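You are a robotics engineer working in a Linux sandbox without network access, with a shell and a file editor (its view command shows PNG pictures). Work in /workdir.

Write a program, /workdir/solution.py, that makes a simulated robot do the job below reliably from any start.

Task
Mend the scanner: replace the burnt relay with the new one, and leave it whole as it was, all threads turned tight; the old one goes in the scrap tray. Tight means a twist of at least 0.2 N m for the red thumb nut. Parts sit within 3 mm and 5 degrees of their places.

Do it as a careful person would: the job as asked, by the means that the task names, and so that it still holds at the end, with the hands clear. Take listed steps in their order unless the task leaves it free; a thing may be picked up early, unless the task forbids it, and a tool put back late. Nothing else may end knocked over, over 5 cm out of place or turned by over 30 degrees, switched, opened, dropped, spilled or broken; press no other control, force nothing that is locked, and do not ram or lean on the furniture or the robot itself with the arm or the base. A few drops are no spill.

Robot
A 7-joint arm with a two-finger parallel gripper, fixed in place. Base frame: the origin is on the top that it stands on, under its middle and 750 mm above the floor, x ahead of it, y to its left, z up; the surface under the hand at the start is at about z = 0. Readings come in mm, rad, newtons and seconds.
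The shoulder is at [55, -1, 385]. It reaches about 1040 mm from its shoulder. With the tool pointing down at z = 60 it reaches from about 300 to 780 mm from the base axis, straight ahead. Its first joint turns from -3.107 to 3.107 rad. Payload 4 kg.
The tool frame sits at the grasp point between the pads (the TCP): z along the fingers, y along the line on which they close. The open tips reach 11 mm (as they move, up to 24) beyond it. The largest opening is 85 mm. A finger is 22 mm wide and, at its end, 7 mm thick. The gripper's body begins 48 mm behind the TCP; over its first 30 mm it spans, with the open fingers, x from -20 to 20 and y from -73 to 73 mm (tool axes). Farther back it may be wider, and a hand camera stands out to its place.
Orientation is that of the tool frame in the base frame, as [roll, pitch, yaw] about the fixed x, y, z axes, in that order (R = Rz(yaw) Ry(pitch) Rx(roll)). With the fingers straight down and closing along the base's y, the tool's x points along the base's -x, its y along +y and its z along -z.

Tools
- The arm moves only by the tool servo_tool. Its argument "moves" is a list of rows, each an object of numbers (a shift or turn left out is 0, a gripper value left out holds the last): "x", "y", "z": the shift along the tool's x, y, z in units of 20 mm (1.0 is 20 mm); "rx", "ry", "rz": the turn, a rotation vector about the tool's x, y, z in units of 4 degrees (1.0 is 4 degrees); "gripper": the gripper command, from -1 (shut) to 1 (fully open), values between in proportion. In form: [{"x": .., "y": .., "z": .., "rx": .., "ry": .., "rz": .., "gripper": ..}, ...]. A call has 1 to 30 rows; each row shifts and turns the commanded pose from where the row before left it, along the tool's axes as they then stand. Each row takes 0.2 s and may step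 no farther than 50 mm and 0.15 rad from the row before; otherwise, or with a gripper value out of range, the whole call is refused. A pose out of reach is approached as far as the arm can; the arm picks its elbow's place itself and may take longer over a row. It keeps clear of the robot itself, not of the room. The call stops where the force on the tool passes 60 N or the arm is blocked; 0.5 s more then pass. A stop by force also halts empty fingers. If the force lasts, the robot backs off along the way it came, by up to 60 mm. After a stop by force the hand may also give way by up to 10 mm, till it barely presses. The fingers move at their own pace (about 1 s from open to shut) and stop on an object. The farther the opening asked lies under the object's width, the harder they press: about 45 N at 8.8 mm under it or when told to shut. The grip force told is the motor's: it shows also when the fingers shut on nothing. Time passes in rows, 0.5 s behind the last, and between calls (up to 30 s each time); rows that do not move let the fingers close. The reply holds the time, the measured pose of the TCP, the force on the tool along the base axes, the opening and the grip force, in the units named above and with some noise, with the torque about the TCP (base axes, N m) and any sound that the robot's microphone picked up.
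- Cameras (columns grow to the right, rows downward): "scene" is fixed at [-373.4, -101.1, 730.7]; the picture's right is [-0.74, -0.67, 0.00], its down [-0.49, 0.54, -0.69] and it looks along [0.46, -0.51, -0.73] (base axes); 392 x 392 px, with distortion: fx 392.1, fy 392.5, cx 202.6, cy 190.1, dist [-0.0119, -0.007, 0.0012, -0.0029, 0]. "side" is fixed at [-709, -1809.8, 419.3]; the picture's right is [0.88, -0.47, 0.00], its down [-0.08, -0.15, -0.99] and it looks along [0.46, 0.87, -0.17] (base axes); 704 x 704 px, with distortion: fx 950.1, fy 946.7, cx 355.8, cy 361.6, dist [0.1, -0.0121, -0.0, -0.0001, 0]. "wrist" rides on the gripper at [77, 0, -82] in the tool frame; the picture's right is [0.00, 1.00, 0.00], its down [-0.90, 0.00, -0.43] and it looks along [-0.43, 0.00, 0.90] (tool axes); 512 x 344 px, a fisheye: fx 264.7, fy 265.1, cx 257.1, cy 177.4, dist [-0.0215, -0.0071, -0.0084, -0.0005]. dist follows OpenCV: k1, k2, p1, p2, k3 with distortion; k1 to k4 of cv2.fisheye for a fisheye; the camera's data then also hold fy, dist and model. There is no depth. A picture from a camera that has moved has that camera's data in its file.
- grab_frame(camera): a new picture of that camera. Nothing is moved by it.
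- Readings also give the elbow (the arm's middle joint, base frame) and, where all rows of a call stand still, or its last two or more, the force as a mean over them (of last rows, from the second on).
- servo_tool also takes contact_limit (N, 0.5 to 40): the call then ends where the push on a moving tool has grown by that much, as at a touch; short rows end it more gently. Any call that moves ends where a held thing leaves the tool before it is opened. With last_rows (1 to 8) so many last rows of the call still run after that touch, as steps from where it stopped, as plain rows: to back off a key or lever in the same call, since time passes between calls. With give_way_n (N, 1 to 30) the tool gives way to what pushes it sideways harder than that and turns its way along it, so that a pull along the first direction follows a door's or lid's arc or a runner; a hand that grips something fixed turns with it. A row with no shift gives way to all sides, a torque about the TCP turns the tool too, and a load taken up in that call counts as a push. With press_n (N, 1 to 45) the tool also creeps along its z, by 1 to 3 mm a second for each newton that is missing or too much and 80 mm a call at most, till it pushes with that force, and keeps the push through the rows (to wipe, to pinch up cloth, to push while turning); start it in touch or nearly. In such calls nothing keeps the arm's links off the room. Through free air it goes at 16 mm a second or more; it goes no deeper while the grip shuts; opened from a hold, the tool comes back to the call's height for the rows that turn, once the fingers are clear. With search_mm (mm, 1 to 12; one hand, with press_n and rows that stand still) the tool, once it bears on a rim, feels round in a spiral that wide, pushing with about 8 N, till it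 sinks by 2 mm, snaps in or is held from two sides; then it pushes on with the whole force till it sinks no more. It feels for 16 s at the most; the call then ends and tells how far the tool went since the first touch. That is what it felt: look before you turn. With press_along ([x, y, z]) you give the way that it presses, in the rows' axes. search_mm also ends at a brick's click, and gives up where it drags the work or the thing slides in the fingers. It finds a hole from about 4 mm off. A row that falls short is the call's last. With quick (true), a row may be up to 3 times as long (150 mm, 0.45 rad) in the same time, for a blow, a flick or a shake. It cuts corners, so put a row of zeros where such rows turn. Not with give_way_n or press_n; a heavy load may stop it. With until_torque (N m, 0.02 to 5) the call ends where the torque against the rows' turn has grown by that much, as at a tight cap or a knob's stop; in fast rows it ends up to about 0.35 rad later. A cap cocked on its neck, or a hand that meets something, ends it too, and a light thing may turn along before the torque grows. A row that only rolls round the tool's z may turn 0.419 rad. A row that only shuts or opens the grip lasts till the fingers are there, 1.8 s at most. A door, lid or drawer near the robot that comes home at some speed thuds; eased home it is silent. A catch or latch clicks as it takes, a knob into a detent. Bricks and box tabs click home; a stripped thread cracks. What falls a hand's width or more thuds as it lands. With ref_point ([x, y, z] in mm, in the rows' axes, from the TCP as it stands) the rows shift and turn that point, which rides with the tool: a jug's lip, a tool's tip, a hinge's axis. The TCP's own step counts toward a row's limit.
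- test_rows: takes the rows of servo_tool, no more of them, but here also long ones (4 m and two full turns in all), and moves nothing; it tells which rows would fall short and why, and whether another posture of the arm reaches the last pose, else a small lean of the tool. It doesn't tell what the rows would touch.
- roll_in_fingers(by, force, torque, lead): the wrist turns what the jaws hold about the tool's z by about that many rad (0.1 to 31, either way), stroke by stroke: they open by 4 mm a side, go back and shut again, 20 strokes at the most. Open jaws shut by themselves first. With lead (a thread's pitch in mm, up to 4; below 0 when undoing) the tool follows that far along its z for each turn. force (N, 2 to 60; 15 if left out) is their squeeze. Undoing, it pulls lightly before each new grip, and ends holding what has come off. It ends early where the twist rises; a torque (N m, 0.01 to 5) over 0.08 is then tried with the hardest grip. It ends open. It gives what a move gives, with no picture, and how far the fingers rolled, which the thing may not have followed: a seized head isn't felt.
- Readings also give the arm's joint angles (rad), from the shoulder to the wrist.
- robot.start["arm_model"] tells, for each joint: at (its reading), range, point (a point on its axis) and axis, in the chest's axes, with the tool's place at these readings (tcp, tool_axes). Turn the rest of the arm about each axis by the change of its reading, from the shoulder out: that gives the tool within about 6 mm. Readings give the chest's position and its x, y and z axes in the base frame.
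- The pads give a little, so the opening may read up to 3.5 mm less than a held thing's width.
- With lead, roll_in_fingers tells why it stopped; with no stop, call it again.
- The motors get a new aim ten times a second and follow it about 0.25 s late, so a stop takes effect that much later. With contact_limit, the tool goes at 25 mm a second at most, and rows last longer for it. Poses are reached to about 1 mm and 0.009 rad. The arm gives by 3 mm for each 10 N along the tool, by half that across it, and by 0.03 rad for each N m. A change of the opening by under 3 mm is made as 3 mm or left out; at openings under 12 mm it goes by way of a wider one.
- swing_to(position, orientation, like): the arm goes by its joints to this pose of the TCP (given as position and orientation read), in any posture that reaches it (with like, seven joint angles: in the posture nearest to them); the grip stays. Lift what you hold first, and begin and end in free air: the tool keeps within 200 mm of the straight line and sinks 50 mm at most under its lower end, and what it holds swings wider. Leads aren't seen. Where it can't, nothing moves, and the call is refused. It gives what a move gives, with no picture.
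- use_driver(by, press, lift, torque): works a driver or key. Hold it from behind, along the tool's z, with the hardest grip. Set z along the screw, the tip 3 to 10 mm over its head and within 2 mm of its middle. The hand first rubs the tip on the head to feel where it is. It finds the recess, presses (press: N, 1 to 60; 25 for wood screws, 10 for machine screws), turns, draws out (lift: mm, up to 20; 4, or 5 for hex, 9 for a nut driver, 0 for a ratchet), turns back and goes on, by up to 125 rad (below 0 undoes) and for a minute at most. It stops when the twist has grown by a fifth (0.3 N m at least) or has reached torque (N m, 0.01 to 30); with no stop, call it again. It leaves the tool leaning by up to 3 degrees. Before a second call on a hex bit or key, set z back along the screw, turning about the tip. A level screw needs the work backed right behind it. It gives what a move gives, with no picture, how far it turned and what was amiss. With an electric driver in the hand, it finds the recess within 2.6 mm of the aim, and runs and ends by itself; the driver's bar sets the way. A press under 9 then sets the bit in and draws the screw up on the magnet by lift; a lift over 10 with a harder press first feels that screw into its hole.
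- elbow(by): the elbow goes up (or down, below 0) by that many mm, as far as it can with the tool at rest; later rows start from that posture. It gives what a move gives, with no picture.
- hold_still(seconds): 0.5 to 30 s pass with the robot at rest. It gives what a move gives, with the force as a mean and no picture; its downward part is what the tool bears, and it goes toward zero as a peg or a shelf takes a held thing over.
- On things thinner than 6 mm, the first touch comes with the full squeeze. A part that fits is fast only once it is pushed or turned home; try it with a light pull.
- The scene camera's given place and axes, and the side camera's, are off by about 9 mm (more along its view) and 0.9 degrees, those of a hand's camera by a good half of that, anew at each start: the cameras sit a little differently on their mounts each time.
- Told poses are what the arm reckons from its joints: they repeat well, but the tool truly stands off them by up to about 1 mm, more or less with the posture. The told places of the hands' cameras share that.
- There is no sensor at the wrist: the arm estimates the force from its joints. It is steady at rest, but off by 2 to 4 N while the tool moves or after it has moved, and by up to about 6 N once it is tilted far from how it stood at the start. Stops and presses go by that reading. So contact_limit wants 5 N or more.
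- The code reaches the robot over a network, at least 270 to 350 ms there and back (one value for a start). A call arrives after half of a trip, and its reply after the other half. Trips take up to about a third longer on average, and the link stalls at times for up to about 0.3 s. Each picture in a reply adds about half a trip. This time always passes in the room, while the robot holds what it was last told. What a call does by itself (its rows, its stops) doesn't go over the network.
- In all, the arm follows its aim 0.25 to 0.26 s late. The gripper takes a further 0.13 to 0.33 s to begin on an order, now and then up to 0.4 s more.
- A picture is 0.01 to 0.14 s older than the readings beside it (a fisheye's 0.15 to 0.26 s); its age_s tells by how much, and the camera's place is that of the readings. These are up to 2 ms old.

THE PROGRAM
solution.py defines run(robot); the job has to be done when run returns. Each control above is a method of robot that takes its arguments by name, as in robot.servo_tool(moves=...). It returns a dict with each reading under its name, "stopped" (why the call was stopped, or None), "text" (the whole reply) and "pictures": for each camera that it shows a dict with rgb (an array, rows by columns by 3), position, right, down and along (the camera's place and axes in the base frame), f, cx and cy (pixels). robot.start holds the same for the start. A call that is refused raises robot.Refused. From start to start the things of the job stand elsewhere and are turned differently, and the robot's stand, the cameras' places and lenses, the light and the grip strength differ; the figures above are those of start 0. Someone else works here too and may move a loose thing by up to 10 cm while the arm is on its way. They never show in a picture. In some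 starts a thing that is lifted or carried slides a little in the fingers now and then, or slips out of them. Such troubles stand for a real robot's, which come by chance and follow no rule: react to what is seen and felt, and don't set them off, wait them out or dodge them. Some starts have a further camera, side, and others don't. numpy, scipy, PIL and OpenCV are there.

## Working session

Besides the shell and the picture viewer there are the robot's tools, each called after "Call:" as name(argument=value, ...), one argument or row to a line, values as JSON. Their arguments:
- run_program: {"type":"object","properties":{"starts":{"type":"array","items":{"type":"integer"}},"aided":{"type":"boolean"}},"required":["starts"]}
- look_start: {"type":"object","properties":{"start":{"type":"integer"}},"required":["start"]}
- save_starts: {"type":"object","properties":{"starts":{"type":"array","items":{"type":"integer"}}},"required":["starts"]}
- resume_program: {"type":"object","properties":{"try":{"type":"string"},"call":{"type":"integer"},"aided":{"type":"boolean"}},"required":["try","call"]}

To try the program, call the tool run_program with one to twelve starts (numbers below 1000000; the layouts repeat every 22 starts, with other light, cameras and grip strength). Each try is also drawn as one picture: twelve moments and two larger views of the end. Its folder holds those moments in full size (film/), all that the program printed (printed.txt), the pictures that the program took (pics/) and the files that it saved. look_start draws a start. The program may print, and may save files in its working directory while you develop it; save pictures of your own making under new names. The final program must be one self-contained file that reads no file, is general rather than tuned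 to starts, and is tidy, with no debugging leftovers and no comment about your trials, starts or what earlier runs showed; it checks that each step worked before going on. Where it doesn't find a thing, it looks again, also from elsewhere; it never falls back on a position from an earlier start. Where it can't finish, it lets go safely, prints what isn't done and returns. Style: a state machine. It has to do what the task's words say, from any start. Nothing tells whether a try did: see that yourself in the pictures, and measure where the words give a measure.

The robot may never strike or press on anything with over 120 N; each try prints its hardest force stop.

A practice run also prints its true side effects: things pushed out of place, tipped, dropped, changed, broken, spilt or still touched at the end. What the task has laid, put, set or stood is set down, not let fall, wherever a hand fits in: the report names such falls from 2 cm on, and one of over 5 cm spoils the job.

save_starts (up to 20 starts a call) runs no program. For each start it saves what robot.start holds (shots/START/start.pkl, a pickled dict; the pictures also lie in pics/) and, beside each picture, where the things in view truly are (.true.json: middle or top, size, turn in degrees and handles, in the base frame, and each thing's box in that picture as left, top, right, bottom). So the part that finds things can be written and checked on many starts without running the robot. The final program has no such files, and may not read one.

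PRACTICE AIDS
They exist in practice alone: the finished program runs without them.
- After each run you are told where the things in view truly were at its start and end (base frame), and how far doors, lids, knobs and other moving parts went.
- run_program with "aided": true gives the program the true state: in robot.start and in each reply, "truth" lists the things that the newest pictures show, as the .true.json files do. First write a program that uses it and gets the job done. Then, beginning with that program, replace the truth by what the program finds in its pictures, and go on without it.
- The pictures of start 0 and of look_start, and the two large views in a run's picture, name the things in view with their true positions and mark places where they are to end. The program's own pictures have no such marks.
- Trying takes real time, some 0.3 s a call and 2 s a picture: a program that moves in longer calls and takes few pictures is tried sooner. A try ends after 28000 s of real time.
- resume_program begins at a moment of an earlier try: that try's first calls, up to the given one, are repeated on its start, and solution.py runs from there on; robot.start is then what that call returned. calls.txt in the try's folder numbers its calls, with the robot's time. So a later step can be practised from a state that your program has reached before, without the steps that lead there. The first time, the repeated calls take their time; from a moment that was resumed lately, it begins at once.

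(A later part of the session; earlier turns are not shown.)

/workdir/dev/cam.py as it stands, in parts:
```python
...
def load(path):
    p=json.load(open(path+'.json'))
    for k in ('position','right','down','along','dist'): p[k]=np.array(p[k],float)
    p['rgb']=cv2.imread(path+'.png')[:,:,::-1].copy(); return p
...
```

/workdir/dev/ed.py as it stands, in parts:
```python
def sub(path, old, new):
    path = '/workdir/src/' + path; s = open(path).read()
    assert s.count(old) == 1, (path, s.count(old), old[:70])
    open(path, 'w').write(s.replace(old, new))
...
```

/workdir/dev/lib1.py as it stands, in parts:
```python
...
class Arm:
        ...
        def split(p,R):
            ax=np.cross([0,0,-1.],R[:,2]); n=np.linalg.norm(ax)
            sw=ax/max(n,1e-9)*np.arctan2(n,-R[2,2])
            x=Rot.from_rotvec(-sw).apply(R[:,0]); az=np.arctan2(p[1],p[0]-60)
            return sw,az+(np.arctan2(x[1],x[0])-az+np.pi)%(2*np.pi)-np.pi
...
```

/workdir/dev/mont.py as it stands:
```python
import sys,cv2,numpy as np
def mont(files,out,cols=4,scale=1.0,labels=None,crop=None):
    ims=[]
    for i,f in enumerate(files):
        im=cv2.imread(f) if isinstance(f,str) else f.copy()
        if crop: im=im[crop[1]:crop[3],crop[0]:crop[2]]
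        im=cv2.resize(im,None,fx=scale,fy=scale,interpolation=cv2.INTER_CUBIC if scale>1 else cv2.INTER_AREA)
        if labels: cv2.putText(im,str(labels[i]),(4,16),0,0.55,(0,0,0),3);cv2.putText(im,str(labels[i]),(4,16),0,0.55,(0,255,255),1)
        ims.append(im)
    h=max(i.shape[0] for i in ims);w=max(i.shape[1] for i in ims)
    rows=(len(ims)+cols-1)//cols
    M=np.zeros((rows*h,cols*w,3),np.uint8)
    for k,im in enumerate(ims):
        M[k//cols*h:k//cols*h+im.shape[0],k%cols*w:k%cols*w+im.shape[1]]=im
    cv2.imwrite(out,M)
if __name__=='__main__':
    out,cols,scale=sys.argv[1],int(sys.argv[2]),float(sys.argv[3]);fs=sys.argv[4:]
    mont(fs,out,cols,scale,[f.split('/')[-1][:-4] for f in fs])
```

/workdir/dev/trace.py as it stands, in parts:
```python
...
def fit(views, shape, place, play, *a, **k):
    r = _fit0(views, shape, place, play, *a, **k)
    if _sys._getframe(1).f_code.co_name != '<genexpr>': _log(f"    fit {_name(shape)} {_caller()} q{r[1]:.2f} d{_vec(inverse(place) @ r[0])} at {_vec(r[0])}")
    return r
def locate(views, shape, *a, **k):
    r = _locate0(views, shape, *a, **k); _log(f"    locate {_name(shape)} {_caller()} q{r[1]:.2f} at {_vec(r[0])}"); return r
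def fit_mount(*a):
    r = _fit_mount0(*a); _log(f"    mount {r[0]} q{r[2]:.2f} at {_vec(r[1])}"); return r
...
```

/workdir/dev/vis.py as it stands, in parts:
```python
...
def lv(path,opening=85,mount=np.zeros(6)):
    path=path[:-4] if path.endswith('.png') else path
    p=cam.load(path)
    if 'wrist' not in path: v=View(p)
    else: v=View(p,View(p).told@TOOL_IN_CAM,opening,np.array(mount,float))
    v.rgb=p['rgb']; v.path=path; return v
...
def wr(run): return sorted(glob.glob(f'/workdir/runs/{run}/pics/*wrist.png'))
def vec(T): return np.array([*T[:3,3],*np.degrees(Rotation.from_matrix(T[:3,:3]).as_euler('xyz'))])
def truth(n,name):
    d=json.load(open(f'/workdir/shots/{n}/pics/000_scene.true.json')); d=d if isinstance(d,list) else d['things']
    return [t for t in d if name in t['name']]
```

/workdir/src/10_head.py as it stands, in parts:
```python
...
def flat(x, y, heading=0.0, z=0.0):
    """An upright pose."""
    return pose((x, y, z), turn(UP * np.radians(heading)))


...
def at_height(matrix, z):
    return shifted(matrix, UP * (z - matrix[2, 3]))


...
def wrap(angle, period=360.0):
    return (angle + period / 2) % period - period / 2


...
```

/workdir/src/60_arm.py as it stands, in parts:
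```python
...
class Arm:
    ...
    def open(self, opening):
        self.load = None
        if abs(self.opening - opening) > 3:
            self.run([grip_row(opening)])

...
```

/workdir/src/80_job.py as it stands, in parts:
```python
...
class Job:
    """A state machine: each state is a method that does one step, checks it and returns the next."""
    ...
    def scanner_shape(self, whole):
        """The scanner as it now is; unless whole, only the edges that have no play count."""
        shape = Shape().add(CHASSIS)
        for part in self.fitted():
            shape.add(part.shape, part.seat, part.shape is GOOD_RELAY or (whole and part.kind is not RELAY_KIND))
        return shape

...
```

```bash
cd /workdir && sed -n 360,700p src/80_job.py; cat dev/ed.py dev/offline.py dev/vis.py dev/trace.py build.sh
```

```text
        self.put_scanner(place)
        self.low_views = [self.look_from(place[:3, 3], 180, twisted) for twisted in (-135, -45, 45, 135)]
        for views in (self.low_views, self.low_views + self.high_views):
            mount, place, quality = fit_mount(views, shape, place, mount)
        if quality < SURE:
            raise Trouble('the views of the scanner disagree')
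        arm.mount = mount
        self.put_scanner(place)
        return self.survey

    def survey(self):
        """Find the other things and map the free bench."""
        around, attempt = azimuth(self.scanner.middle), self.troubles['survey', None]
        views = self.overview(around, attempt) if attempt else self.high_views
        middle = ARM_AXIS + unit(around) * 500
        if not self.spot(self.leaflet, views, self.scanner.middle, 450):
            raise Trouble('the leaflet is not to be seen')
        self.wall.place = self.leaflet.place
        self.arm.backdrop = Room([self.leaflet, self.wall])
        for thing in (self.tray, self.holder, self.new):
            self.spot(thing, views, middle, 400)
        edge = front_edge(views, self.leaflet.place, self.things(self.stand, self.wall))
        self.bench = Bench(views + self.low_views, self.leaflet.place, edge, self.things())
        return self.choose

    def choose(self):
        """Pick the next step from where the parts are."""
        if self.bench is None:
            return self.find_scanner if self.scanner.place is None or not self.arm.mount.any() else self.survey
        if self.arm.load:
            self.part = self.arm.load
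            if self.part is self.burnt:
                return self.scrap
            return self.lay_down if self.part.askew else self.park if self.opening_up() else self.mount
        if self.arm.wound_up:
            return self.unwind
        for self.part in sorted(self.parts, key=lambda part: part.where != LOST):
            if self.part.where == LOST:
                return self.search
            if self.part.where == LOOSE and self.part.askew:
                return self.set_right
        if self.opening_up():
            for self.part in self.nuts + self.plates:
                if self.part.where == FITTED:
                    return self.unscrew if self.part in self.nuts else self.lift_off
            self.part = self.burnt
            return self.lift_off if self.burnt else self.tell_burnt
        for self.part in [self.new] + self.plates[::-1] + self.nuts:
            if self.part.where == LOOSE:
                return self.fetch
            if self.part in self.nuts and self.part not in self.tight:
                return self.screw_down
        self.part = None
        return self.inspect

    def unwind(self):
        """Rise into free air and swing the arm back into its usual posture."""
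        arm = self.arm
        arm.glide(line(arm.tool, at_height(arm.tool, max(arm.height, 180)), 30))
        arm.glide(line(arm.tool, arm.tool @ pose(axes=turn(UP * arm.joints[6] / 2)), 30))
        arm.glide(line(arm.tool, at_height(arm.tool, 300), 30))
        arm.swing(from_polar(azimuth(self.scanner.middle), 430, 340, 0))
        if arm.wound_up:
            raise Trouble('the arm is still wound up')
        return self.choose

    def set_right(self):
        """See whether a part stands upright where it can be taken from above, and take it up if not."""
        part = self.part
        self.find(part)
        if part is not self.burnt and self.straight_grasps(part):
            part.askew = False
            return self.choose
        grasps = [grasp for slack in (SLACK, SLACK / 2) for grasp in pinches(part, part.place, slack)
                  if not self.has_failed(part.place @ grasp.tool) and self.way_to(part.place @ grasp.tool, grasp.opening)]
        if not grasps:
            raise Trouble(f'the hand cannot get at the {part.name}')
        if part is self.burnt:
            self.pick_up(part, min(grasps, key=lambda grasp: awkwardness(part, part.place, grasp)))
        else:
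            self.pick_up(part, self.plan_move(part, grasps)[0])
        return self.choose

    def lay_down(self):
        """Set the held part on the bench, as nearly upright as its grasp allows."""
        arm, part = self.arm, self.arm.load
        _, goal = self.plan_move(part, [Grasp(inverse(part.in_hand), arm.pinch, arm.pinch + SLACK)])
        self.leave_on_bench(goal)
        return self.choose

    def unscrew(self):
        """Turn a nut until a light pull lifts it off its post."""
        arm, nut = self.arm, self.part
        self.measure_scanner()
        low, high = self.stroke_range(nut)
        self.reach_for(nut, self.over_nut(nut, (low + high) / 2, 0), nut.width + SLACK)
        self.tight.discard(nut)
        turns, step = 0.0, (high - low) / 360
        while turns < 2 * THREAD:
            self.turn_back(nut, low, min(turns, THREAD))
            if self.stroke(nut, high - low, min(step, max(THREAD - turns, 0))):
                raise Trouble(f'the {nut.name} will not turn')
            turns += step
            if turns > THREAD - 0.5 and arm.draw_up(NUT_SEAT + THREAD + nut.height + 5, 8, step=1.5):
                nut.place = arm.tool @ inverse(upright_grasps(nut)[0].tool)
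                arm.take(nut, nut.width)
                arm.draw_up(arm.height + 15, 10)
                return self.choose
        raise Trouble(f'the {nut.name} does not come off')

    def lift_off(self):
        """Lift a plate off the posts, or the burnt relay out of its socket."""
        arm, part = self.arm, self.part
        self.measure_scanner()
        room = self.room(self.scanner, *self.fitted())
        tools = [part.place @ grasp.tool for grasp in upright_grasps(part)]
        tool = min(tools, key=lambda tool: abs(twist(tool)) + 360 * (not room.admits(tool, part.width + SLACK)))
        self.reach_for(part, tool, part.width + SLACK)
        arm.take(part, part.width)
        clear = part.height + 8 + (POST_TOP if part in self.plates else self.relays[0].seat[2, 3] + 31)
        if not arm.draw_up(clear, 15 if part in self.plates else 25):
            arm.lower(tool)
            self.let_go(FITTED)
            raise Trouble(f'the {part.name} is stuck')
        return self.choose

    def tell_burnt(self):
        """The burnt relay is the one that is not blue."""
        views = self.measure_scanner(2)
        rim = np.column_stack([rectangle(12.5, 22), np.full(4, 31)])
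        blues = []
        for relay in self.relays:
            points = apply(relay.place, rim)
            colours = [view.colours(view.project(points)[None])[0][view.shows(points)] for view in views]
            blues.append(np.median(np.vstack(colours) @ BLUE))
        if min(blues) > 0.4 * sorted(blues)[1]:
            raise Trouble('no relay looks burnt')
        self.burnt = self.relays[int(np.argmin(blues))]
        self.burnt.name, self.new.seat = 'burnt relay', self.burnt.seat
        for relay in self.relays:
            relay.shape = BURNT_RELAY if relay is self.burnt else GOOD_RELAY
        return self.choose

    def park(self):
        """Lay the held part on the bench, leaving room for the plates that are still to come off."""
        part = self.arm.load
        parts = [other for other in self.parts if other is part or other in self.to_come_off()]
        self.leave_on_bench(self.spots_for(parts)[parts.index(part)].place)
        return self.choose

    def scrap(self):
        """Set the burnt relay down in the scrap tray."""
        arm, relay, tray = self.arm, self.burnt, self.tray
        self.find(tray)
        around, out = azimuth(tray.middle), radius(tray.middle)
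        for degrees, nearer in itertools.product((0, 15, 30), (0, 12, 24)):
            place = pose(axes=down(around, degrees)) @ relay.in_hand
            place = shifted(place, ARM_AXIS + unit(around) * (out - nearer) - apply(place, relay.shape.middle))
            place = shifted(place, UP * (4 - apply(place, relay.shape.corners)[:, 2].min()))
            if self.room(tray).admits(self.tool_for(place), relay.width + SLACK):
                break
        else:
            raise Trouble('the scrap tray is out of reach')
        if not self.set_down(place):
            raise Trouble("the burnt relay is not borne at the height of the tray's floor")
        self.make_sure_of(tray)
        self.let_go(SCRAPPED)
        arm.follow(line(arm.tool, shifted(arm.tool, UP * 45), 20))
        return self.choose

    def fetch(self):
        """Pick a part up from the bench to mount it."""
        part = self.part
        grasps = self.straight_grasps(part) if self.look_closely(part, part.middle) else []
        if not grasps:
            part.askew = True
            return self.set_right

        def wrist_turn(grasp):
            seated = abs(twist(self.scanner.place @ part.seat @ grasp.tool))
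            return abs(twist(part.place @ grasp.tool)) + 2 * seated * (part in self.plates)

        self.pick_up(part, min(grasps, key=wrist_turn))
        return self.choose

    def mount(self):
        """Put the held part over the posts, or into the socket, and lower it to its seat."""
        arm, part = self.arm, self.arm.load
        is_nut, is_relay = part in self.nuts, part is self.new
        self.measure_scanner()
        room = self.room(self.scanner, *self.fitted())

        def wrist_turn(spin):
            tool = self.tool_for(self.scanner.place @ part.seat @ flat(0, 0, spin))
            kept = 0 if is_nut or is_relay or spin == 0 else 180
            return abs(twist(tool)) + kept + 720 * (not room.admits(tool, part.width + SLACK))

        spin = min(part.kind.spins, key=wrist_turn)
        seat = self.scanner.place @ part.seat @ flat(0, 0, spin, THREAD if is_nut else 0)
        entry = SOCKET_RIM if is_relay else POST_TOP
        self.travel(self.tool_for(at_height(seat, entry + (35 if is_relay else 20))))
        if not self.measure_in_hand():
            raise Trouble(f'the {part.name} sits oddly in the fingers')
        if arm.lower(self.tool_for(at_height(seat, entry + 8))) > 3:
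            raise Trouble(f'the {part.name} met something on its way down')
        arm.steer(self.tool_for(at_height(seat, entry + 5)), 0.6)
        arm.steer(self.tool_for(at_height(seat, entry + 2.5)), 0.3)
        left = arm.lower(self.tool_for(at_height(seat, entry - 5)), step=2.5)
        if is_relay:
            home = arm.press(22)
            if not home:
                arm.wiggle_in(25, 4)
                home = 'snap' in arm.reply['text'] or arm.press(22)
        else:
            if left > 3:
                arm.wiggle_in(7, 3)
            for _ in range(2):
                if arm.lower(at_height(arm.tool, self.tool_for(seat)[2, 3]), beyond=4) < 2:
                    break
                arm.wiggle_in(7, 2)
        self.measure_in_hand()
        if not (is_relay and home) and (part.place[2, 3] > seat[2, 3] + 2 or apart(part.place, seat) > 2.5):
            raise Trouble(f'the {part.name} did not go down to its seat')
        self.let_go(FITTED)
        self.put_scanner(self.scanner.place)
        return self.screw_down if is_nut else self.check_seat

    def check_seat(self):
        """See that the part just put in sits at its height."""
        part = self.part
        self.arm.follow(line(self.arm.tool, shifted(self.arm.tool, UP * 30), 15))
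        over = self.height_over_seat(part, self.measure_scanner(2))
        if over is None or over > 2:
            part.where = LOST
            raise Trouble(f'the {part.name} is not seen on its seat')
        return self.choose

    def screw_down(self):
        """Run a nut down its thread and tighten it."""
        arm, nut = self.arm, self.part
        at_hand = apart(arm.tool, nut.place) < 5 and arm.height < NUT_SEAT + THREAD + nut.height + 5
        if not at_hand:
            self.measure_scanner()
        low, high = self.stroke_range(nut)
        if not at_hand:
            self.reach_for(nut, self.over_nut(nut, (low + high) / 2, 2.5), nut.width + SLACK)
        turns, step, tight = 0.0, (high - low) / 360, False
        while turns < THREAD + 4 and not tight:
            self.turn_back(nut, high, 2.5)
            turns += step
            if self.stroke(nut, low - high, -step - 0.5, until_torque=0.3) or turns > THREAD + 2:
                self.turn_back(nut, (low + high) / 2, 1.5)
                tight = arm.twist_tight(TIGHT)
        arm.open(nut.width + SLACK)
        arm.follow(line(arm.tool, shifted(arm.tool, UP * 30), 15))
        over = self.height_over_seat(nut, self.measure_scanner(2))
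        if over is None:
            nut.where = LOST
            raise Trouble(f'the {nut.name} is not seen on its post')
        if tight and over > 4.5:
            return self.unscrew
        if not tight or over > 1:
            raise Trouble(f'the {nut.name} is not tight yet')
        self.tight.add(nut)
        return self.choose

    def search(self):
        """Find a part that got away; a nut may have stayed on its post and the burnt relay may lie in the tray."""
        part = self.part
        part.askew = True
        self.find(part)
        part.where = LOOSE
        if part in self.nuts and apart(part.place, self.scanner.place @ part.seat) < 3 and part.bottom > NUT_SEAT - 4:
            part.where, part.askew = FITTED, False
            self.put_scanner(self.scanner.place)
        elif part is self.burnt and self.tray.place is not None and part.bottom < 10:
            if (np.abs(apply(inverse(self.tray.place), part.middle)[:2]) < 47).all():
                part.where = SCRAPPED
        return self.choose

    def inspect(self):
        """Take a last look at the closed scanner and leave the hand clear above it."""
        views = self.measure_scanner(2)
        for self.part in self.nuts:
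            over = self.height_over_seat(self.part, views)
            if over is None or over > 1.5:
                self.tight.discard(self.part)
                raise Trouble(f'the {self.part.name} is not down on the shield plate')
        self.travel(at_height(self.arm.tool, 250))
        print('Done: the new relay is in, the scanner is closed and the burnt relay is in the scrap tray.')
        return None

    def after_trouble(self, state, trouble):
        print(f'{state.__name__}: {trouble}')
        if state in (self.give_up, self.withdraw):
            return self.withdraw if state == self.give_up else self.report
        key = state.__name__, self.part
        self.troubles[key] += 1
        self.regrip = state == self.mount and self.troubles[key] % 2 == 0
        return self.give_up if self.troubles[key] > 5 or self.troubles.total() > 30 else self.back_off

    def back_off(self):
        """Get clear of whatever went wrong, then go on from what is known."""
        arm = self.arm
        if not arm.load and self.part and arm.opening < self.part.width + SLACK - 3:
            arm.open(self.part.width + SLACK)
        over_scanner = self.scanner.place is not None and apart(arm.tool, self.scanner.place) < 110
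        if arm.height < 200:
            arm.draw_up(max(arm.height + 20, 150 * over_scanner), 15)
        return self.park if self.regrip and arm.load else self.choose

    def give_up(self):
        """Lay what is held on a free spot."""
        if self.arm.load:
            self.arm.draw_up(self.arm.height + 40, 15)
            self.park()
        return self.withdraw

    def withdraw(self):
        """Lower whatever is still held until it is borne, let go and lift the hand clear."""
        arm = self.arm
        if arm.load:
            arm.lower(at_height(arm.tool, 10))
            self.let_go(LOOSE)
        arm.open(max(arm.opening, 45))
        arm.draw_up(max(arm.height, 200), 15)
        return self.report

    def report(self):
        undone = [f'the {part.name} is not in the scanner' for part in [self.new] + self.plates + self.nuts
                  if part.where != FITTED]
        undone += [f'the {nut.name} is not tight' for nut in self.nuts if nut.where == FITTED and nut not in self.tight]
        if self.burnt is None or self.burnt.where != SCRAPPED:
            undone.append('the burnt relay is not in the scrap tray')
        print('Not finished: ' + '; '.join(undone or ['the last check failed']) + '.')
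        return None


def run(robot):
    Job(robot).run()
def sub(path, old, new):
    path = '/workdir/src/' + path; s = open(path).read()
    assert s.count(old) == 1, (path, s.count(old), old[:70])
    open(path, 'w').write(s.replace(old, new))
def method(path, name, new):
    """replace a def (any indent) up to the next def/class/comment of the same or lower indent"""
    import re
    path = '/workdir/src/' + path; lines = open(path).read().split('\n')
    at = [i for i, l in enumerate(lines) if re.match(rf'\s*def {name}\(', l)]; assert len(at) == 1, (name, at)
    i = at[0]; ind = len(lines[i]) - len(lines[i].lstrip()); j = i + 1
    while j < len(lines) and (not lines[j].strip() or len(lines[j]) - len(lines[j].lstrip()) > ind): j += 1
    while not lines[j - 1].strip(): j -= 1
    lines[i:j] = new.strip('\n').split('\n') if new else []
    open(path, 'w').write('\n'.join(lines))
exec(open('/workdir/dev/cases.py').read())
import time
def offline(run, index):
    """a Job as it stood at a logged state, without a robot"""
    n=int(run.split('start')[1])
    class R:
        start=pickle.load(open(f'/workdir/shots/{n if os.path.exists(f"/workdir/shots/{n}") else n%22}/start.pkl','rb')); Refused=KeyError
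    g=dict(globals()); g['_pickle']=pickle; exec(open('/workdir/dev/resume.py').read(),g)
    job=g['revive'](R,run,index); job.arm.can_follow=lambda *a: True
    return job
import sys,glob,json,os,pickle,re
sys.path.insert(0,'/workdir/dev')
from mont import mont
import cam
for f in sorted(glob.glob('/workdir/src/*.py')): exec(compile(open(f).read(),f,'exec'),globals())
np.set_printoptions(precision=2,suppress=True,linewidth=170)
_d=pickle.load(open('/workdir/shots/0/start.pkl','rb')); _p=_d['pictures']['wrist']
TOOL_IN_CAM=inverse(pose(_p['position'],np.array([_p[k] for k in ('right','down','along')]).T))@pose(_d['position'],Rotation.from_euler('xyz',_d['orientation']).as_matrix())
def lv(path,opening=85,mount=np.zeros(6)):
    path=path[:-4] if path.endswith('.png') else path
    p=cam.load(path)
    if 'wrist' not in path: v=View(p)
    else: v=View(p,View(p).told@TOOL_IN_CAM,opening,np.array(mount,float))
    v.rgb=p['rgb']; v.path=path; return v
def draw(view,items,k=2,crop=True,reach=2,pad=12):
    im=cv2.resize((255*(view.rgb[:,:,::-1]/255.)**0.8).astype(np.uint8),None,fx=k,fy=k,interpolation=cv2.INTER_CUBIC); al=[]
    for shape,place in items:
        b=Borders(view,shape,place,reach); uv=view.project(apply(place,b.points)); al.append(uv)
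        for u,s,o in zip(uv,b.strength,b.offsets):
            col=(0,255,255) if s>.3 and abs(o)<.6 else (255,0,255) if s>.3 else (0,0,255)
            cv2.circle(im,tuple(np.round(((u+.5)*k-.5)*16).astype(int)),16,col,-1,cv2.LINE_AA,4)
    al=np.vstack(al)
    if crop and len(al):
        lo=np.maximum(al.min(0)-pad,0).astype(int)*k; hi=(al.max(0)+pad).astype(int)*k; im=im[lo[1]:hi[1],lo[0]:hi[0]]
    return im
def wr(run): return sorted(glob.glob(f'/workdir/runs/{run}/pics/*wrist.png'))
def vec(T): return np.array([*T[:3,3],*np.degrees(Rotation.from_matrix(T[:3,:3]).as_euler('xyz'))])
def truth(n,name):
    d=json.load(open(f'/workdir/shots/{n}/pics/000_scene.true.json')); d=d if isinstance(d,list) else d['things']
    return [t for t in d if name in t['name']]


# ================= development trace (not part of the final program)
import time as _time, pickle as _pickle, sys as _sys, warnings as _w, traceback as _tb
_w.filterwarnings('ignore', 'Gimbal')
np.set_printoptions(precision=2, suppress=True, linewidth=200)
_LOG = open('log.txt', 'w', buffering=1); _J = {'pic': 0}
_SKIP = ('time','position','orientation','wrist_force','torque','opening','grip_force','joint angles','elbow','chest','joints allow','mean force','stops so far','hardest press')
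def _vec(T): return None if T is None else np.array([*T[:3,3], *np.degrees(Rotation.from_matrix(T[:3,:3]).as_euler('xyz'))])
def _log(*a): print(*a, file=_LOG)
def _caller(n=2):
    f = _sys._getframe(n); names = []
    while f and len(names) < 4:
        if not f.f_code.co_name.startswith(('<', '_')) and f.f_code.co_name not in ('run', 'follow', 'glide', 'wrapped', 'travel'): names.append(f.f_code.co_name)
        f = f.f_back
    return '<'.join(names[:3])
def _gap(arm, reply):
    if arm.backdrop is None: return ''
    p = arm.linkage.posture(np.array(reply['joint angles']))[1]
    return f"eg{arm.backdrop.gaps(np.eye(4), np.column_stack([[p[3], p[3:5].mean(0), p[4]], [95, 85, 65]]))[0].min():.0f}"
_note0 = Arm._note
def _note(self, reply):
    T = pose(reply['position'], Rotation.from_euler('xyz', reply['orientation']).as_matrix()); p = polar(T)
    extra = ' | '.join(l[:170].replace('the force on the tool changed by as much as was asked; the commanded pose now lies on the ','TOUCH ') for l in reply.get('text', '').split('\n') if l and not l.startswith(_SKIP))
    _log(f"  {reply['time']:.0f} {_caller()} {T[:3,3]} tw{p[3]:.0f} ln{lean(T):.1f} F{reply['wrist_force']} Tz{reply['torque'][2]} op{reply['opening']} g{reply['grip_force']} q3={reply['joint angles'][2]:.2f} q6={reply['joint angles'][5]:.2f} {_gap(self, reply)} {extra}")
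    _note0(self, reply)
Arm._note = _note
_look0 = Arm.look
def _look(self):
    v = _look0(self); _J['pic'] += 1; v.number = _J['pic']
    _log(f"    pic {_J['pic']} {_caller()} op{self.opening}")
    return v
Arm.look = _look
_fit0, _locate0, _fit_mount0 = fit, locate, fit_mount
def _name(shape): return next((k for k, v in globals().items() if v is shape and k.isupper()), 'shape')
def fit(views, shape, place, play, *a, **k):
    r = _fit0(views, shape, place, play, *a, **k)
    if _sys._getframe(1).f_code.co_name != '<genexpr>': _log(f"    fit {_name(shape)} {_caller()} q{r[1]:.2f} d{_vec(inverse(place) @ r[0])} at {_vec(r[0])}")
    return r
def locate(views, shape, *a, **k):
    r = _locate0(views, shape, *a, **k); _log(f"    locate {_name(shape)} {_caller()} q{r[1]:.2f} at {_vec(r[0])}"); return r
def fit_mount(*a):
    r = _fit_mount0(*a); _log(f"    mount {r[0]} q{r[2]:.2f} at {_vec(r[1])}"); return r
_mih0 = Job.measure_in_hand
def _mih(self):
    part = self.arm.load; before = part.in_hand; ok = _mih0(self)
    q = _fit0([_J['view']], part.shape, part.place, [0]*5+[1e-6])[1]
    _log(f"    in hand {part.name} ok={ok} q{q:.2f} d{(part.in_hand-before)[:3,3]} {np.degrees(turn_vector(part.in_hand[:3,:3]@before[:3,:3].T))} now {part.in_hand[:3,3]} at {_vec(part.place)}")
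    return ok
Job.measure_in_hand = _mih
_view0 = Arm.view
def _view(self, picture):
    _J['view'] = _view0(self, picture); return _J['view']
Arm.view = _view
_choose0 = Job.choose
def choose(self):
    s = _choose0(self); _log(f"== {s.__name__} {self.part and self.part.name}")
    _J.setdefault('states', []).append((_J['pic'], s.__name__, self.arm.mount, [(t.name, t.place, getattr(t, 'where', None)) for t in self.things()]))
    _pickle.dump(_J['states'], open('states.pkl', 'wb'))
    return s
Job.choose = choose
_after0 = Job.after_trouble
def _after(self, state, trouble):
    if isinstance(trouble, ValueError): _tb.print_exception(trouble); _tb.print_exception(trouble, file=_LOG)
    _log(f"!! {state.__name__}: {trouble}"); return _after0(self, state, trouble)
Job.after_trouble = _after

_cf0 = Arm.can_follow
def _cf(self, path):
    r = _cf0(self, path); _log(f"    can_follow {_caller()} {r}"); return r
Arm.can_follow = _cf
#!/bin/sh
cd /workdir
if [ "$1" = final ]; then cat src/*.py > solution.py; else cat src/*.py dev/trace.py > solution.py; fi
python -m py_compile solution.py && wc -l solution.py
```

```bash
cd /workdir && ls runs | tr '\n' ' ' && ls runs/027_start15 runs/027_start15/pics | head -30 && head -30 runs/027_start15/log.txt | cut -c1-200 && ls shots | tr '\n' ' ' && python -c "
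import json
d=json.load(open('/workdir/shots/15/pics/000_scene.true.json')); print(d if not isinstance(d,list) else d[:3])"
```

```text
003_start13 004_start2 005_start2 006_start2 007_start2 008_start2 009_start2 010_start2 011_start2 012_start2 013_start0 013_start1 013_start11 013_start15 013_start16 013_start21 013_start3 013_start4 013_start5 013_start6 013_start8 013_start9 014_start0 014_start1 014_start13 014_start3 014_start5 014_start9 015_start1 016_start1 016_start10 016_start11 016_start12 016_start2 016_start3 016_start4 016_start5 016_start6 016_start7 016_start8 016_start9 017_start11 018_start5 019_start2 020_start14 020_start15 020_start16 020_start17 020_start18 020_start19 020_start20 020_start21 020_start22 020_start24 020_start33 020_start34 021_start19 022_start19 023_start19 024_start19 025_start17 025_start2 025_start34 026_start17 027_start10 027_start12 027_start15 027_start17 027_start21 027_start9 runs/027_start15:
calls.txt
film
film.png
log.txt
pics
printed.txt
solution.py
states.pkl

runs/027_start15/pics:
000_scene.json
000_scene.png
000_side.json
000_side.png
000_wrist.json
000_wrist.png
001_scene.json
001_scene.png
004_wrist.json
004_wrist.png
006_wrist.json
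006_wrist.png
009_wrist.json
009_wrist.png
011_wrist.json
011_wrist.png
015_wrist.json
015_wrist.png
019_wrist.json
  0  [352.6 396.9 288.8] tw126 ln0.0 F[0.0, 0.0, 0.0] Tz0.0 op85.0 g0.0 q3=-0.11 q6=1.08  
    locate shape find_scanner q0.60 at [279.28 289.6    0.     0.     0.   -47.44]
  12 look_from<overview<find_scanner [397.4 446.7 334.9] tw-0 ln14.9 F[0.3, -0.9, 0.0] Tz0.01 op85.0 g0.0 q3=0.40 q6=0.92  
    pic 1 look_from<overview<find_scanner op85.0
  15 look_from<overview<find_scanner [259.8 262.8 335.3] tw0 ln15.1 F[0.2, 0.6, 0.5] Tz0.1 op85.0 g0.0 q3=0.37 q6=0.73  
    pic 2 look_from<overview<find_scanner op85.0
    locate shape find_scanner q0.90 at [261.37 299.    -1.03   0.     0.   132.15]
  24 look_from<find_scanner [261.4 298.6 179.5] tw-135 ln0.1 F[1.9, 0.3, -0.5] Tz0.09 op85.0 g0.1 q3=0.41 q6=0.59  
    pic 3 look_from<find_scanner op85.0
  29 look_from<find_scanner [261.  299.6 180. ] tw-45 ln0.2 F[0.1, 0.3, -1.7] Tz-0.12 op85.0 g0.1 q3=-0.03 q6=0.56  
    pic 4 look_from<find_scanner op85.0
  33 look_from<find_scanner [261.5 298.3 179.9] tw45 ln0.3 F[1.7, 0.9, -0.7] Tz-0.11 op85.0 g0.1 q3=-0.50 q6=0.60  
  34 raise_elbow<look_from<find_scanner [261.5 298.3 179.9] tw45 ln0.3 F[1.4, -0.4, -1.4] Tz-0.1 op85.0 g0.0 q3=-0.35 q6=0.57  out of reach, approached as far as the arm can: row 1
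    pic 5 look_from<find_scanner op85.0
  38 look_from<find_scanner [261.2 299.3 179.4] tw135 ln0.2 F[1.9, -0.7, -1.4] Tz-0.07 op85.0 g0.0 q3=-0.79 q6=0.70  
  40 raise_elbow<look_from<find_scanner [261.1 299.5 179.5] tw135 ln0.2 F[0.8, 0.5, 0.5] Tz-0.03 op85.0 g0.0 q3=-0.34 q6=0.57  out of reach, approached as far as the arm can: row 1
    pic 6 look_from<find_scanner op85.0
    mount [ 5.21  2.   -0.09 -0.1  -1.63  2.98] q0.82 at [259.52 297.52   0.     0.     0.   128.79]
    mount [ 2.37  1.56 -0.13 -0.19 -0.73  1.66] q0.78 at [259.56 297.49   0.     0.     0.   130.34]
    locate LEAFLET spot<survey q0.67 at [114.02 493.     0.     0.     0.    89.52]
    locate TRAY spot<survey q0.50 at [ 209.36  511.31    0.      0.      0.   -165.18]
    locate HOLDER spot<survey q0.62 at [ 198.07  721.1     0.      0.      0.   -104.19]
    locate GOOD_RELAY spot<survey q0.95 at [334.36 648.32   7.95 127.24  90.     0.  ]
== set_right new relay
  60 look_from<look_closely<find [267.5 609.  104.8] tw135 ln0.5 F[1.1, -0.6, -1.0] Tz-0.08 op85.0 g0.1 q3=-0.34 q6=1.07 eg210 
    pic 7 look_from<look_closely<find op85.0
  65 look_from<look_closely<find [280.  633.6 105.7] tw45 ln0.2 F[1.2, -0.8, -0.7] Tz-0.12 op85.0 g0.0 q3=-0.04 q6=1.12 eg201 
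    pic 8 look_from<look_closely<find op85.0
  69 look_from<look_closely<find [352.3 603.1 105.7] tw-45 ln0.3 F[1.2, -0.5, -0.3] Tz0.1 op85.0 g0.1 q3=0.32 q6=1.14 eg199 
    pic 9 look_from<look_closely<find op85.0
0 1 10 11 12 13 14 15 16 17 18 19 2 20 21 22 23 24 25 26 27 28 29 3 30 31 32 33 34 35 36 37 38 39 4 5 6 7 8 9 {'time_s': 0.0, 'things': [{'name': 'relay scanner', 'centre': [260.0, 297.0, 54.0], 'size': [236.0, 126.0, 107.0], 'yaw': 132.0, 'tilt': 0, 'foot_top_z': [0.0, 107.0], 'box': [145, 169, 224, 204]}, {'name': 'orange hold-down bar', 'centre': [260.0, 297.0, 63.0], 'size': [200.0, 22.0, 16.0], 'yaw': 132.0, 'tilt': 0, 'foot_top_z': [55.0, 71.0], 'box': [156, 167, 215, 181]}, {'name': 'driver board', 'centre': [260.0, 297.0, 81.0], 'size': [200.0, 54.0, 20.0], 'yaw': 132.0, 'tilt': 0, 'foot_top_z': [71.0, 91.0], 'box': [153, 163, 217, 179]}, {'name': 'shield plate', 'centre': [260.0, 297.0, 101.0], 'size': [200.0, 56.0, 20.0], 'yaw': 132.0, 'tilt': 0, 'foot_top_z': [91.0, 111.0], 'box': [152, 153, 217, 175]}, {'name': 'blue relay', 'centre': [296.0, 257.0, 39.0], 'size': [16.0, 28.0, 31.0], 'yaw': 132.0, 'tilt': 0, 'foot_top_z': [23.0, 54.0], 'box': [166, 171, 173, 178]}, {'name': 'blue relay', 'centre': [272.0, 284.0, 39.0], 'size': [16.0, 28.0, 31.0], 'yaw': 132.0, 'tilt': 0, 'foot_top_z': [23.0, 54.0], 'box': [176, 173, 183, 180]}, {'name': 'new relay', 'centre': [321.0, 632.0, 8.0], 'size': [16.0, 28.0, 31.0], 'yaw': 56.0, 'tilt': 90, 'foot_top_z': [0.0, 16.0], 'box': [214, 247, 225, 258]}, {'name': 'blue relay', 'centre': [224.0, 337.0, 39.0], 'size': [16.0, 28.0, 31.0], 'yaw': 132.0, 'tilt': 0, 'foot_top_z': [23.0, 54.0], 'box': [197, 178, 204, 185]}, {'name': 'red thumb nut', 'centre': [319.0, 232.0, 103.0], 'size': [25.0, 25.0, 16.0], 'yaw': 132.0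, 'tilt': 0, 'foot_top_z': [95.0, 111.0], 'box': [155, 152, 163, 158]}, {'name': 'red thumb nut', 'centre': [201.0, 363.0, 103.0], 'size': [25.0, 25.0, 16.0], 'yaw': 132.0, 'tilt': 0, 'foot_top_z': [95.0, 111.0], 'box': [207, 162, 215, 169]}, {'name': 'burnt relay', 'centre': [248.0, 311.0, 39.0], 'size': [16.0, 28.0, 31.0], 'yaw': 132.0, 'tilt': 0, 'foot_top_z': [23.0, 54.0], 'box': [187, 175, 193, 183]}, {'name': 'scrap tray', 'top': [203.0, 510.0, 4.0], 'size': [104.0, 94.0], 'yaw': -163.0}, {'name': 'scrap tray', 'centre': [203.0, 510.0, 15.0], 'size': [110.0, 100.0, 30.0], 'yaw': -163.0, 'tilt': 0, 'foot_top_z': [0.0, 30.0], 'box': [210, 196, 256, 233]}, {'name': 'scanner leaflet', 'centre': [13.0, 482.0, 133.0], 'size': [420.0, 193.0, 265.0], 'yaw': 91.0, 'tilt': 0, 'foot_top_z': [0.0, 265.0], 'box': [220, 92, 349, 243]}]}
```

```bash
cd /workdir && cat > /tmp/cal.py <<'EOF'
exec(open('/workdir/dev/vis.py').read())
import sys
class R: start=pickle.load(open('/workdir/shots/0/start.pkl','rb'))
job=Job(R); shape=job.scanner_shape(True)
runs=[os.path.basename(r) for r in sorted(glob.glob('/workdir/runs/02[057]_*')+glob.glob('/workdir/runs/016_*'))]
for run in runs[int(sys.argv[1])::2]:
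    n=int(run.split('start')[1]); t=truth(n,'relay scanner')[0]
    views=[lv(p) for p in wr(run)[1:7]]; high,low=views[:2],views[2:]
    hint=flat(*t['centre'][:2],t['yaw'])
    levels=[flat(0,0,0,z) for z in (-14,0,14)]
    place,q=locate(high[1:],shape,levels,hint[:3,3],150,rise=10,hunch=hint)
    mount=np.append(-place[2,3]*high[1].told[2,:3],np.zeros(3)); place=at_height(place,0)
    out=[]
    for k in range(3):
        mount,place,q=fit_mount(low+high,shape,place,mount)
        v=vec(place); out.append(f"q{q:.2f} dyaw{wrap(v[5]-t['yaw'],180):+.1f}")
    qs=[fit([w],shape,place,[0]*5+[1e-6])[1] for w in views]
    print(run,' | '.join(out),v[:2]-t['centre'][:2],mount,np.array(qs),flush=True)
EOF
(python /tmp/cal.py 0 > /tmp/c0.txt & python /tmp/cal.py 1 > /tmp/c1.txt; wait); sort /tmp/c0.txt /tmp/c1.txt
```

```text
016_start1 q0.84 dyaw-0.3 | q0.84 dyaw-0.3 | q0.84 dyaw-0.3 [-0.54  0.54] [-0.62  6.01  0.7  -0.24  0.16  0.24] [0.81 0.79 0.87 0.91 0.83 0.84]
016_start10 q0.85 dyaw+0.4 | q0.85 dyaw+0.4 | q0.85 dyaw+0.4 [0.13 0.38] [ 4.17 -0.16  1.07 -0.48 -0.42 -0.05] [0.81 0.84 0.88 0.87 0.91 0.83]
016_start11 q0.83 dyaw+0.1 | q0.83 dyaw+0.1 | q0.83 dyaw+0.1 [-0.53  0.24] [  1.68  -2.96 -13.51  -0.55  -0.01   0.62] [0.82 0.84 0.89 0.85 0.83 0.79]
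016_start12 q0.83 dyaw-0.6 | q0.83 dyaw-0.6 | q0.83 dyaw-0.6 [0.28 0.35] [ 0.06 -1.48  3.89  0.25 -0.08  0.26] [0.82 0.84 0.83 0.81 0.86 0.82]
016_start2 q0.82 dyaw-0.3 | q0.82 dyaw-0.3 | q0.82 dyaw-0.3 [-0.79 -0.38] [ 1.7   4.63 -2.75 -0.35 -0.28 -0.11] [0.75 0.87 0.84 0.86 0.83 0.78]
016_start3 q0.87 dyaw+0.0 | q0.87 dyaw+0.0 | q0.87 dyaw+0.0 [ 0.29 -0.04] [ 0.81 -1.53  3.3   0.09 -0.29  0.26] [0.83 0.93 0.91 0.86 0.86 0.85]
016_start4 q0.82 dyaw+0.4 | q0.82 dyaw+0.4 | q0.82 dyaw+0.4 [-0.14  0.87] [ 2.24 -1.81 -3.72 -0.51 -0.29 -0.18] [0.84 0.9  0.76 0.82 0.81 0.8 ]
016_start5 q0.82 dyaw+0.1 | q0.82 dyaw+0.1 | q0.82 dyaw+0.1 [ 0.75 -0.27] [ 4.85  1.98 -1.71 -0.19 -0.07  0.46] [0.8  0.9  0.72 0.84 0.85 0.81]
016_start6 q0.77 dyaw-0.4 | q0.77 dyaw-0.4 | q0.77 dyaw-0.4 [-1.04 -1.4 ] [ 0.86  0.88 -9.57 -0.06  0.24 -0.15] [0.78 0.86 0.7  0.8  0.75 0.79]
016_start7 q0.83 dyaw-0.2 | q0.83 dyaw-0.2 | q0.83 dyaw-0.2 [-0.34 -0.49] [-1.3   0.17 -4.35 -0.46  0.38  0.15] [0.83 0.78 0.85 0.9  0.81 0.83]
016_start8 q0.84 dyaw-0.3 | q0.84 dyaw-0.3 | q0.84 dyaw-0.3 [ 0.44 -0.89] [ 2.16 -3.15 -4.79 -0.08  0.34 -0.25] [0.88 0.92 0.79 0.84 0.85 0.79]
016_start9 q0.82 dyaw+0.2 | q0.82 dyaw+0.2 | q0.82 dyaw+0.2 [-0.23  0.28] [-3.16 -2.44 15.04  0.26 -0.26  0.27] [0.77 0.84 0.83 0.8  0.85 0.83]
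020_start14 q0.82 dyaw+0.5 | q0.82 dyaw+0.5 | q0.82 dyaw+0.5 [-0.76 -0.77] [-2.78 -0.01 -1.95 -0.11 -0.2   0.16] [0.72 0.8  0.85 0.87 0.85 0.85]
020_start15 q0.84 dyaw+0.3 | q0.84 dyaw+0.3 | q0.84 dyaw+0.3 [-0.18  0.44] [ 1.11  1.45  0.02 -0.21 -0.22 -0.19] [0.85 0.9  0.83 0.84 0.83 0.84]
020_start16 q0.85 dyaw+0.0 | q0.85 dyaw+0.0 | q0.85 dyaw+0.0 [ 0.28 -0.44] [ 2.34 -3.7   4.87  0.12 -0.05  0.1 ] [0.82 0.93 0.84 0.87 0.84 0.84]
020_start17 q0.84 dyaw+0.3 | q0.84 dyaw+0.3 | q0.84 dyaw+0.3 [0.32 0.59] [-1.3   2.43 -2.92 -0.56  0.62  0.5 ] [0.8  0.93 0.81 0.85 0.86 0.82]
020_start18 q0.88 dyaw+0.1 | q0.88 dyaw+0.1 | q0.88 dyaw+0.1 [0.22 0.55] [ 0.15  0.64 -3.55 -0.27 -0.16  0.02] [0.89 0.94 0.87 0.85 0.86 0.85]
020_start19 q0.83 dyaw-0.3 | q0.83 dyaw-0.3 | q0.83 dyaw-0.3 [-0.01 -0.87] [ 2.87  1.3  -4.32  0.25  0.52  0.12] [0.84 0.89 0.79 0.85 0.83 0.78]
020_start20 q0.86 dyaw-0.4 | q0.86 dyaw-0.4 | q0.86 dyaw-0.4 [0.24 0.71] [1.59 2.27 0.6  0.5  0.71 0.62] [0.84 0.9  0.95 0.88 0.84 0.79]
020_start21 q0.83 dyaw+0.1 | q0.83 dyaw+0.1 | q0.83 dyaw+0.1 [-0.3   0.12] [-2.75 -0.41  3.31 -0.46  0.01 -0.33] [0.78 0.92 0.86 0.85 0.79 0.81]
020_start22 q0.83 dyaw-0.2 | q0.83 dyaw-0.2 | q0.83 dyaw-0.2 [-0.16 -0.53] [ 0.19  3.07  4.94 -0.55 -0.21 -0.11] [0.82 0.86 0.84 0.8  0.82 0.84]
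020_start24 q0.83 dyaw-0.3 | q0.83 dyaw-0.3 | q0.83 dyaw-0.3 [ 0.83 -0.86] [ 1.24  0.9  -3.24 -0.69  0.1  -0.51] [0.79 0.92 0.88 0.86 0.76 0.81]
020_start33 q0.81 dyaw+0.0 | q0.81 dyaw+0.0 | q0.81 dyaw+0.0 [-0.08 -0.09] [ 2.18  4.24 -4.51 -0.49 -0.26  0.45] [0.78 0.73 0.89 0.85 0.84 0.81]
020_start34 q0.85 dyaw-0.3 | q0.85 dyaw-0.3 | q0.85 dyaw-0.3 [0.12 0.15] [ 3.24  3.07  8.43 -0.1   0.21 -0.08] [0.82 0.87 0.88 0.87 0.89 0.82]
025_start17 q0.84 dyaw+0.3 | q0.84 dyaw+0.3 | q0.84 dyaw+0.3 [0.25 0.67] [-1.06  2.66 -2.88 -0.5   0.59  0.5 ] [0.78 0.92 0.84 0.86 0.86 0.82]
025_start2 q0.83 dyaw-0.3 | q0.83 dyaw-0.3 | q0.83 dyaw-0.3 [-0.81 -0.45] [ 1.49  4.09 -2.69 -0.45 -0.24 -0.07] [0.75 0.88 0.86 0.86 0.84 0.83]
025_start34 q0.84 dyaw-0.3 | q0.84 dyaw-0.3 | q0.84 dyaw-0.3 [0.13 0.09] [ 3.22  3.19  8.43 -0.07  0.22 -0.07] [0.81 0.87 0.87 0.85 0.88 0.81]
027_start10 q0.85 dyaw+0.4 | q0.85 dyaw+0.4 | q0.85 dyaw+0.4 [0.11 0.28] [ 4.3  -0.05  1.01 -0.49 -0.41 -0.05] [0.82 0.84 0.9  0.86 0.89 0.84]
027_start12 q0.85 dyaw-0.3 | q0.85 dyaw-0.3 | q0.85 dyaw-0.3 [0.26 0.37] [ 1.08 -1.51  3.86  0.26 -0.35 -0.07] [0.83 0.88 0.83 0.85 0.9  0.81]
027_start15 q0.83 dyaw+0.2 | q0.83 dyaw+0.2 | q0.83 dyaw+0.2 [-0.38  0.42] [ 0.83  1.76 -0.27 -0.12 -0.19 -0.1 ] [0.83 0.9  0.8  0.82 0.82 0.82]
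027_start17 q0.86 dyaw+0.3 | q0.86 dyaw+0.3 | q0.86 dyaw+0.3 [0.3 0.9] [-1.    2.52 -3.02 -0.59  0.58  0.52] [0.87 0.93 0.86 0.85 0.85 0.83]
027_start21 q0.84 dyaw+0.1 | q0.84 dyaw+0.1 | q0.84 dyaw+0.1 [-0.34 -0.04] [-2.98 -0.46  3.41 -0.49  0.08 -0.32] [0.78 0.91 0.84 0.86 0.84 0.84]
027_start9 q0.81 dyaw+0.2 | q0.81 dyaw+0.2 | q0.81 dyaw+0.2 [-0.25  0.27] [-3.   -2.04 15.14  0.36 -0.29  0.3 ] [0.77 0.83 0.81 0.79 0.84 0.84]
```

```bash
cd /workdir && python - <<'EOF'
exec(open('/workdir/dev/ed.py').read())
sub('80_job.py', """        for views in (self.low_views, self.low_views + self.high_views):
            mount, place, quality = fit_mount(views, shape, place, mount)
""", """        for _ in range(2):
            mount, place, quality = fit_mount(self.low_views + self.high_views, shape, place, mount)
""")
EOF
./build.sh
```

```text
1961 solution.py
```

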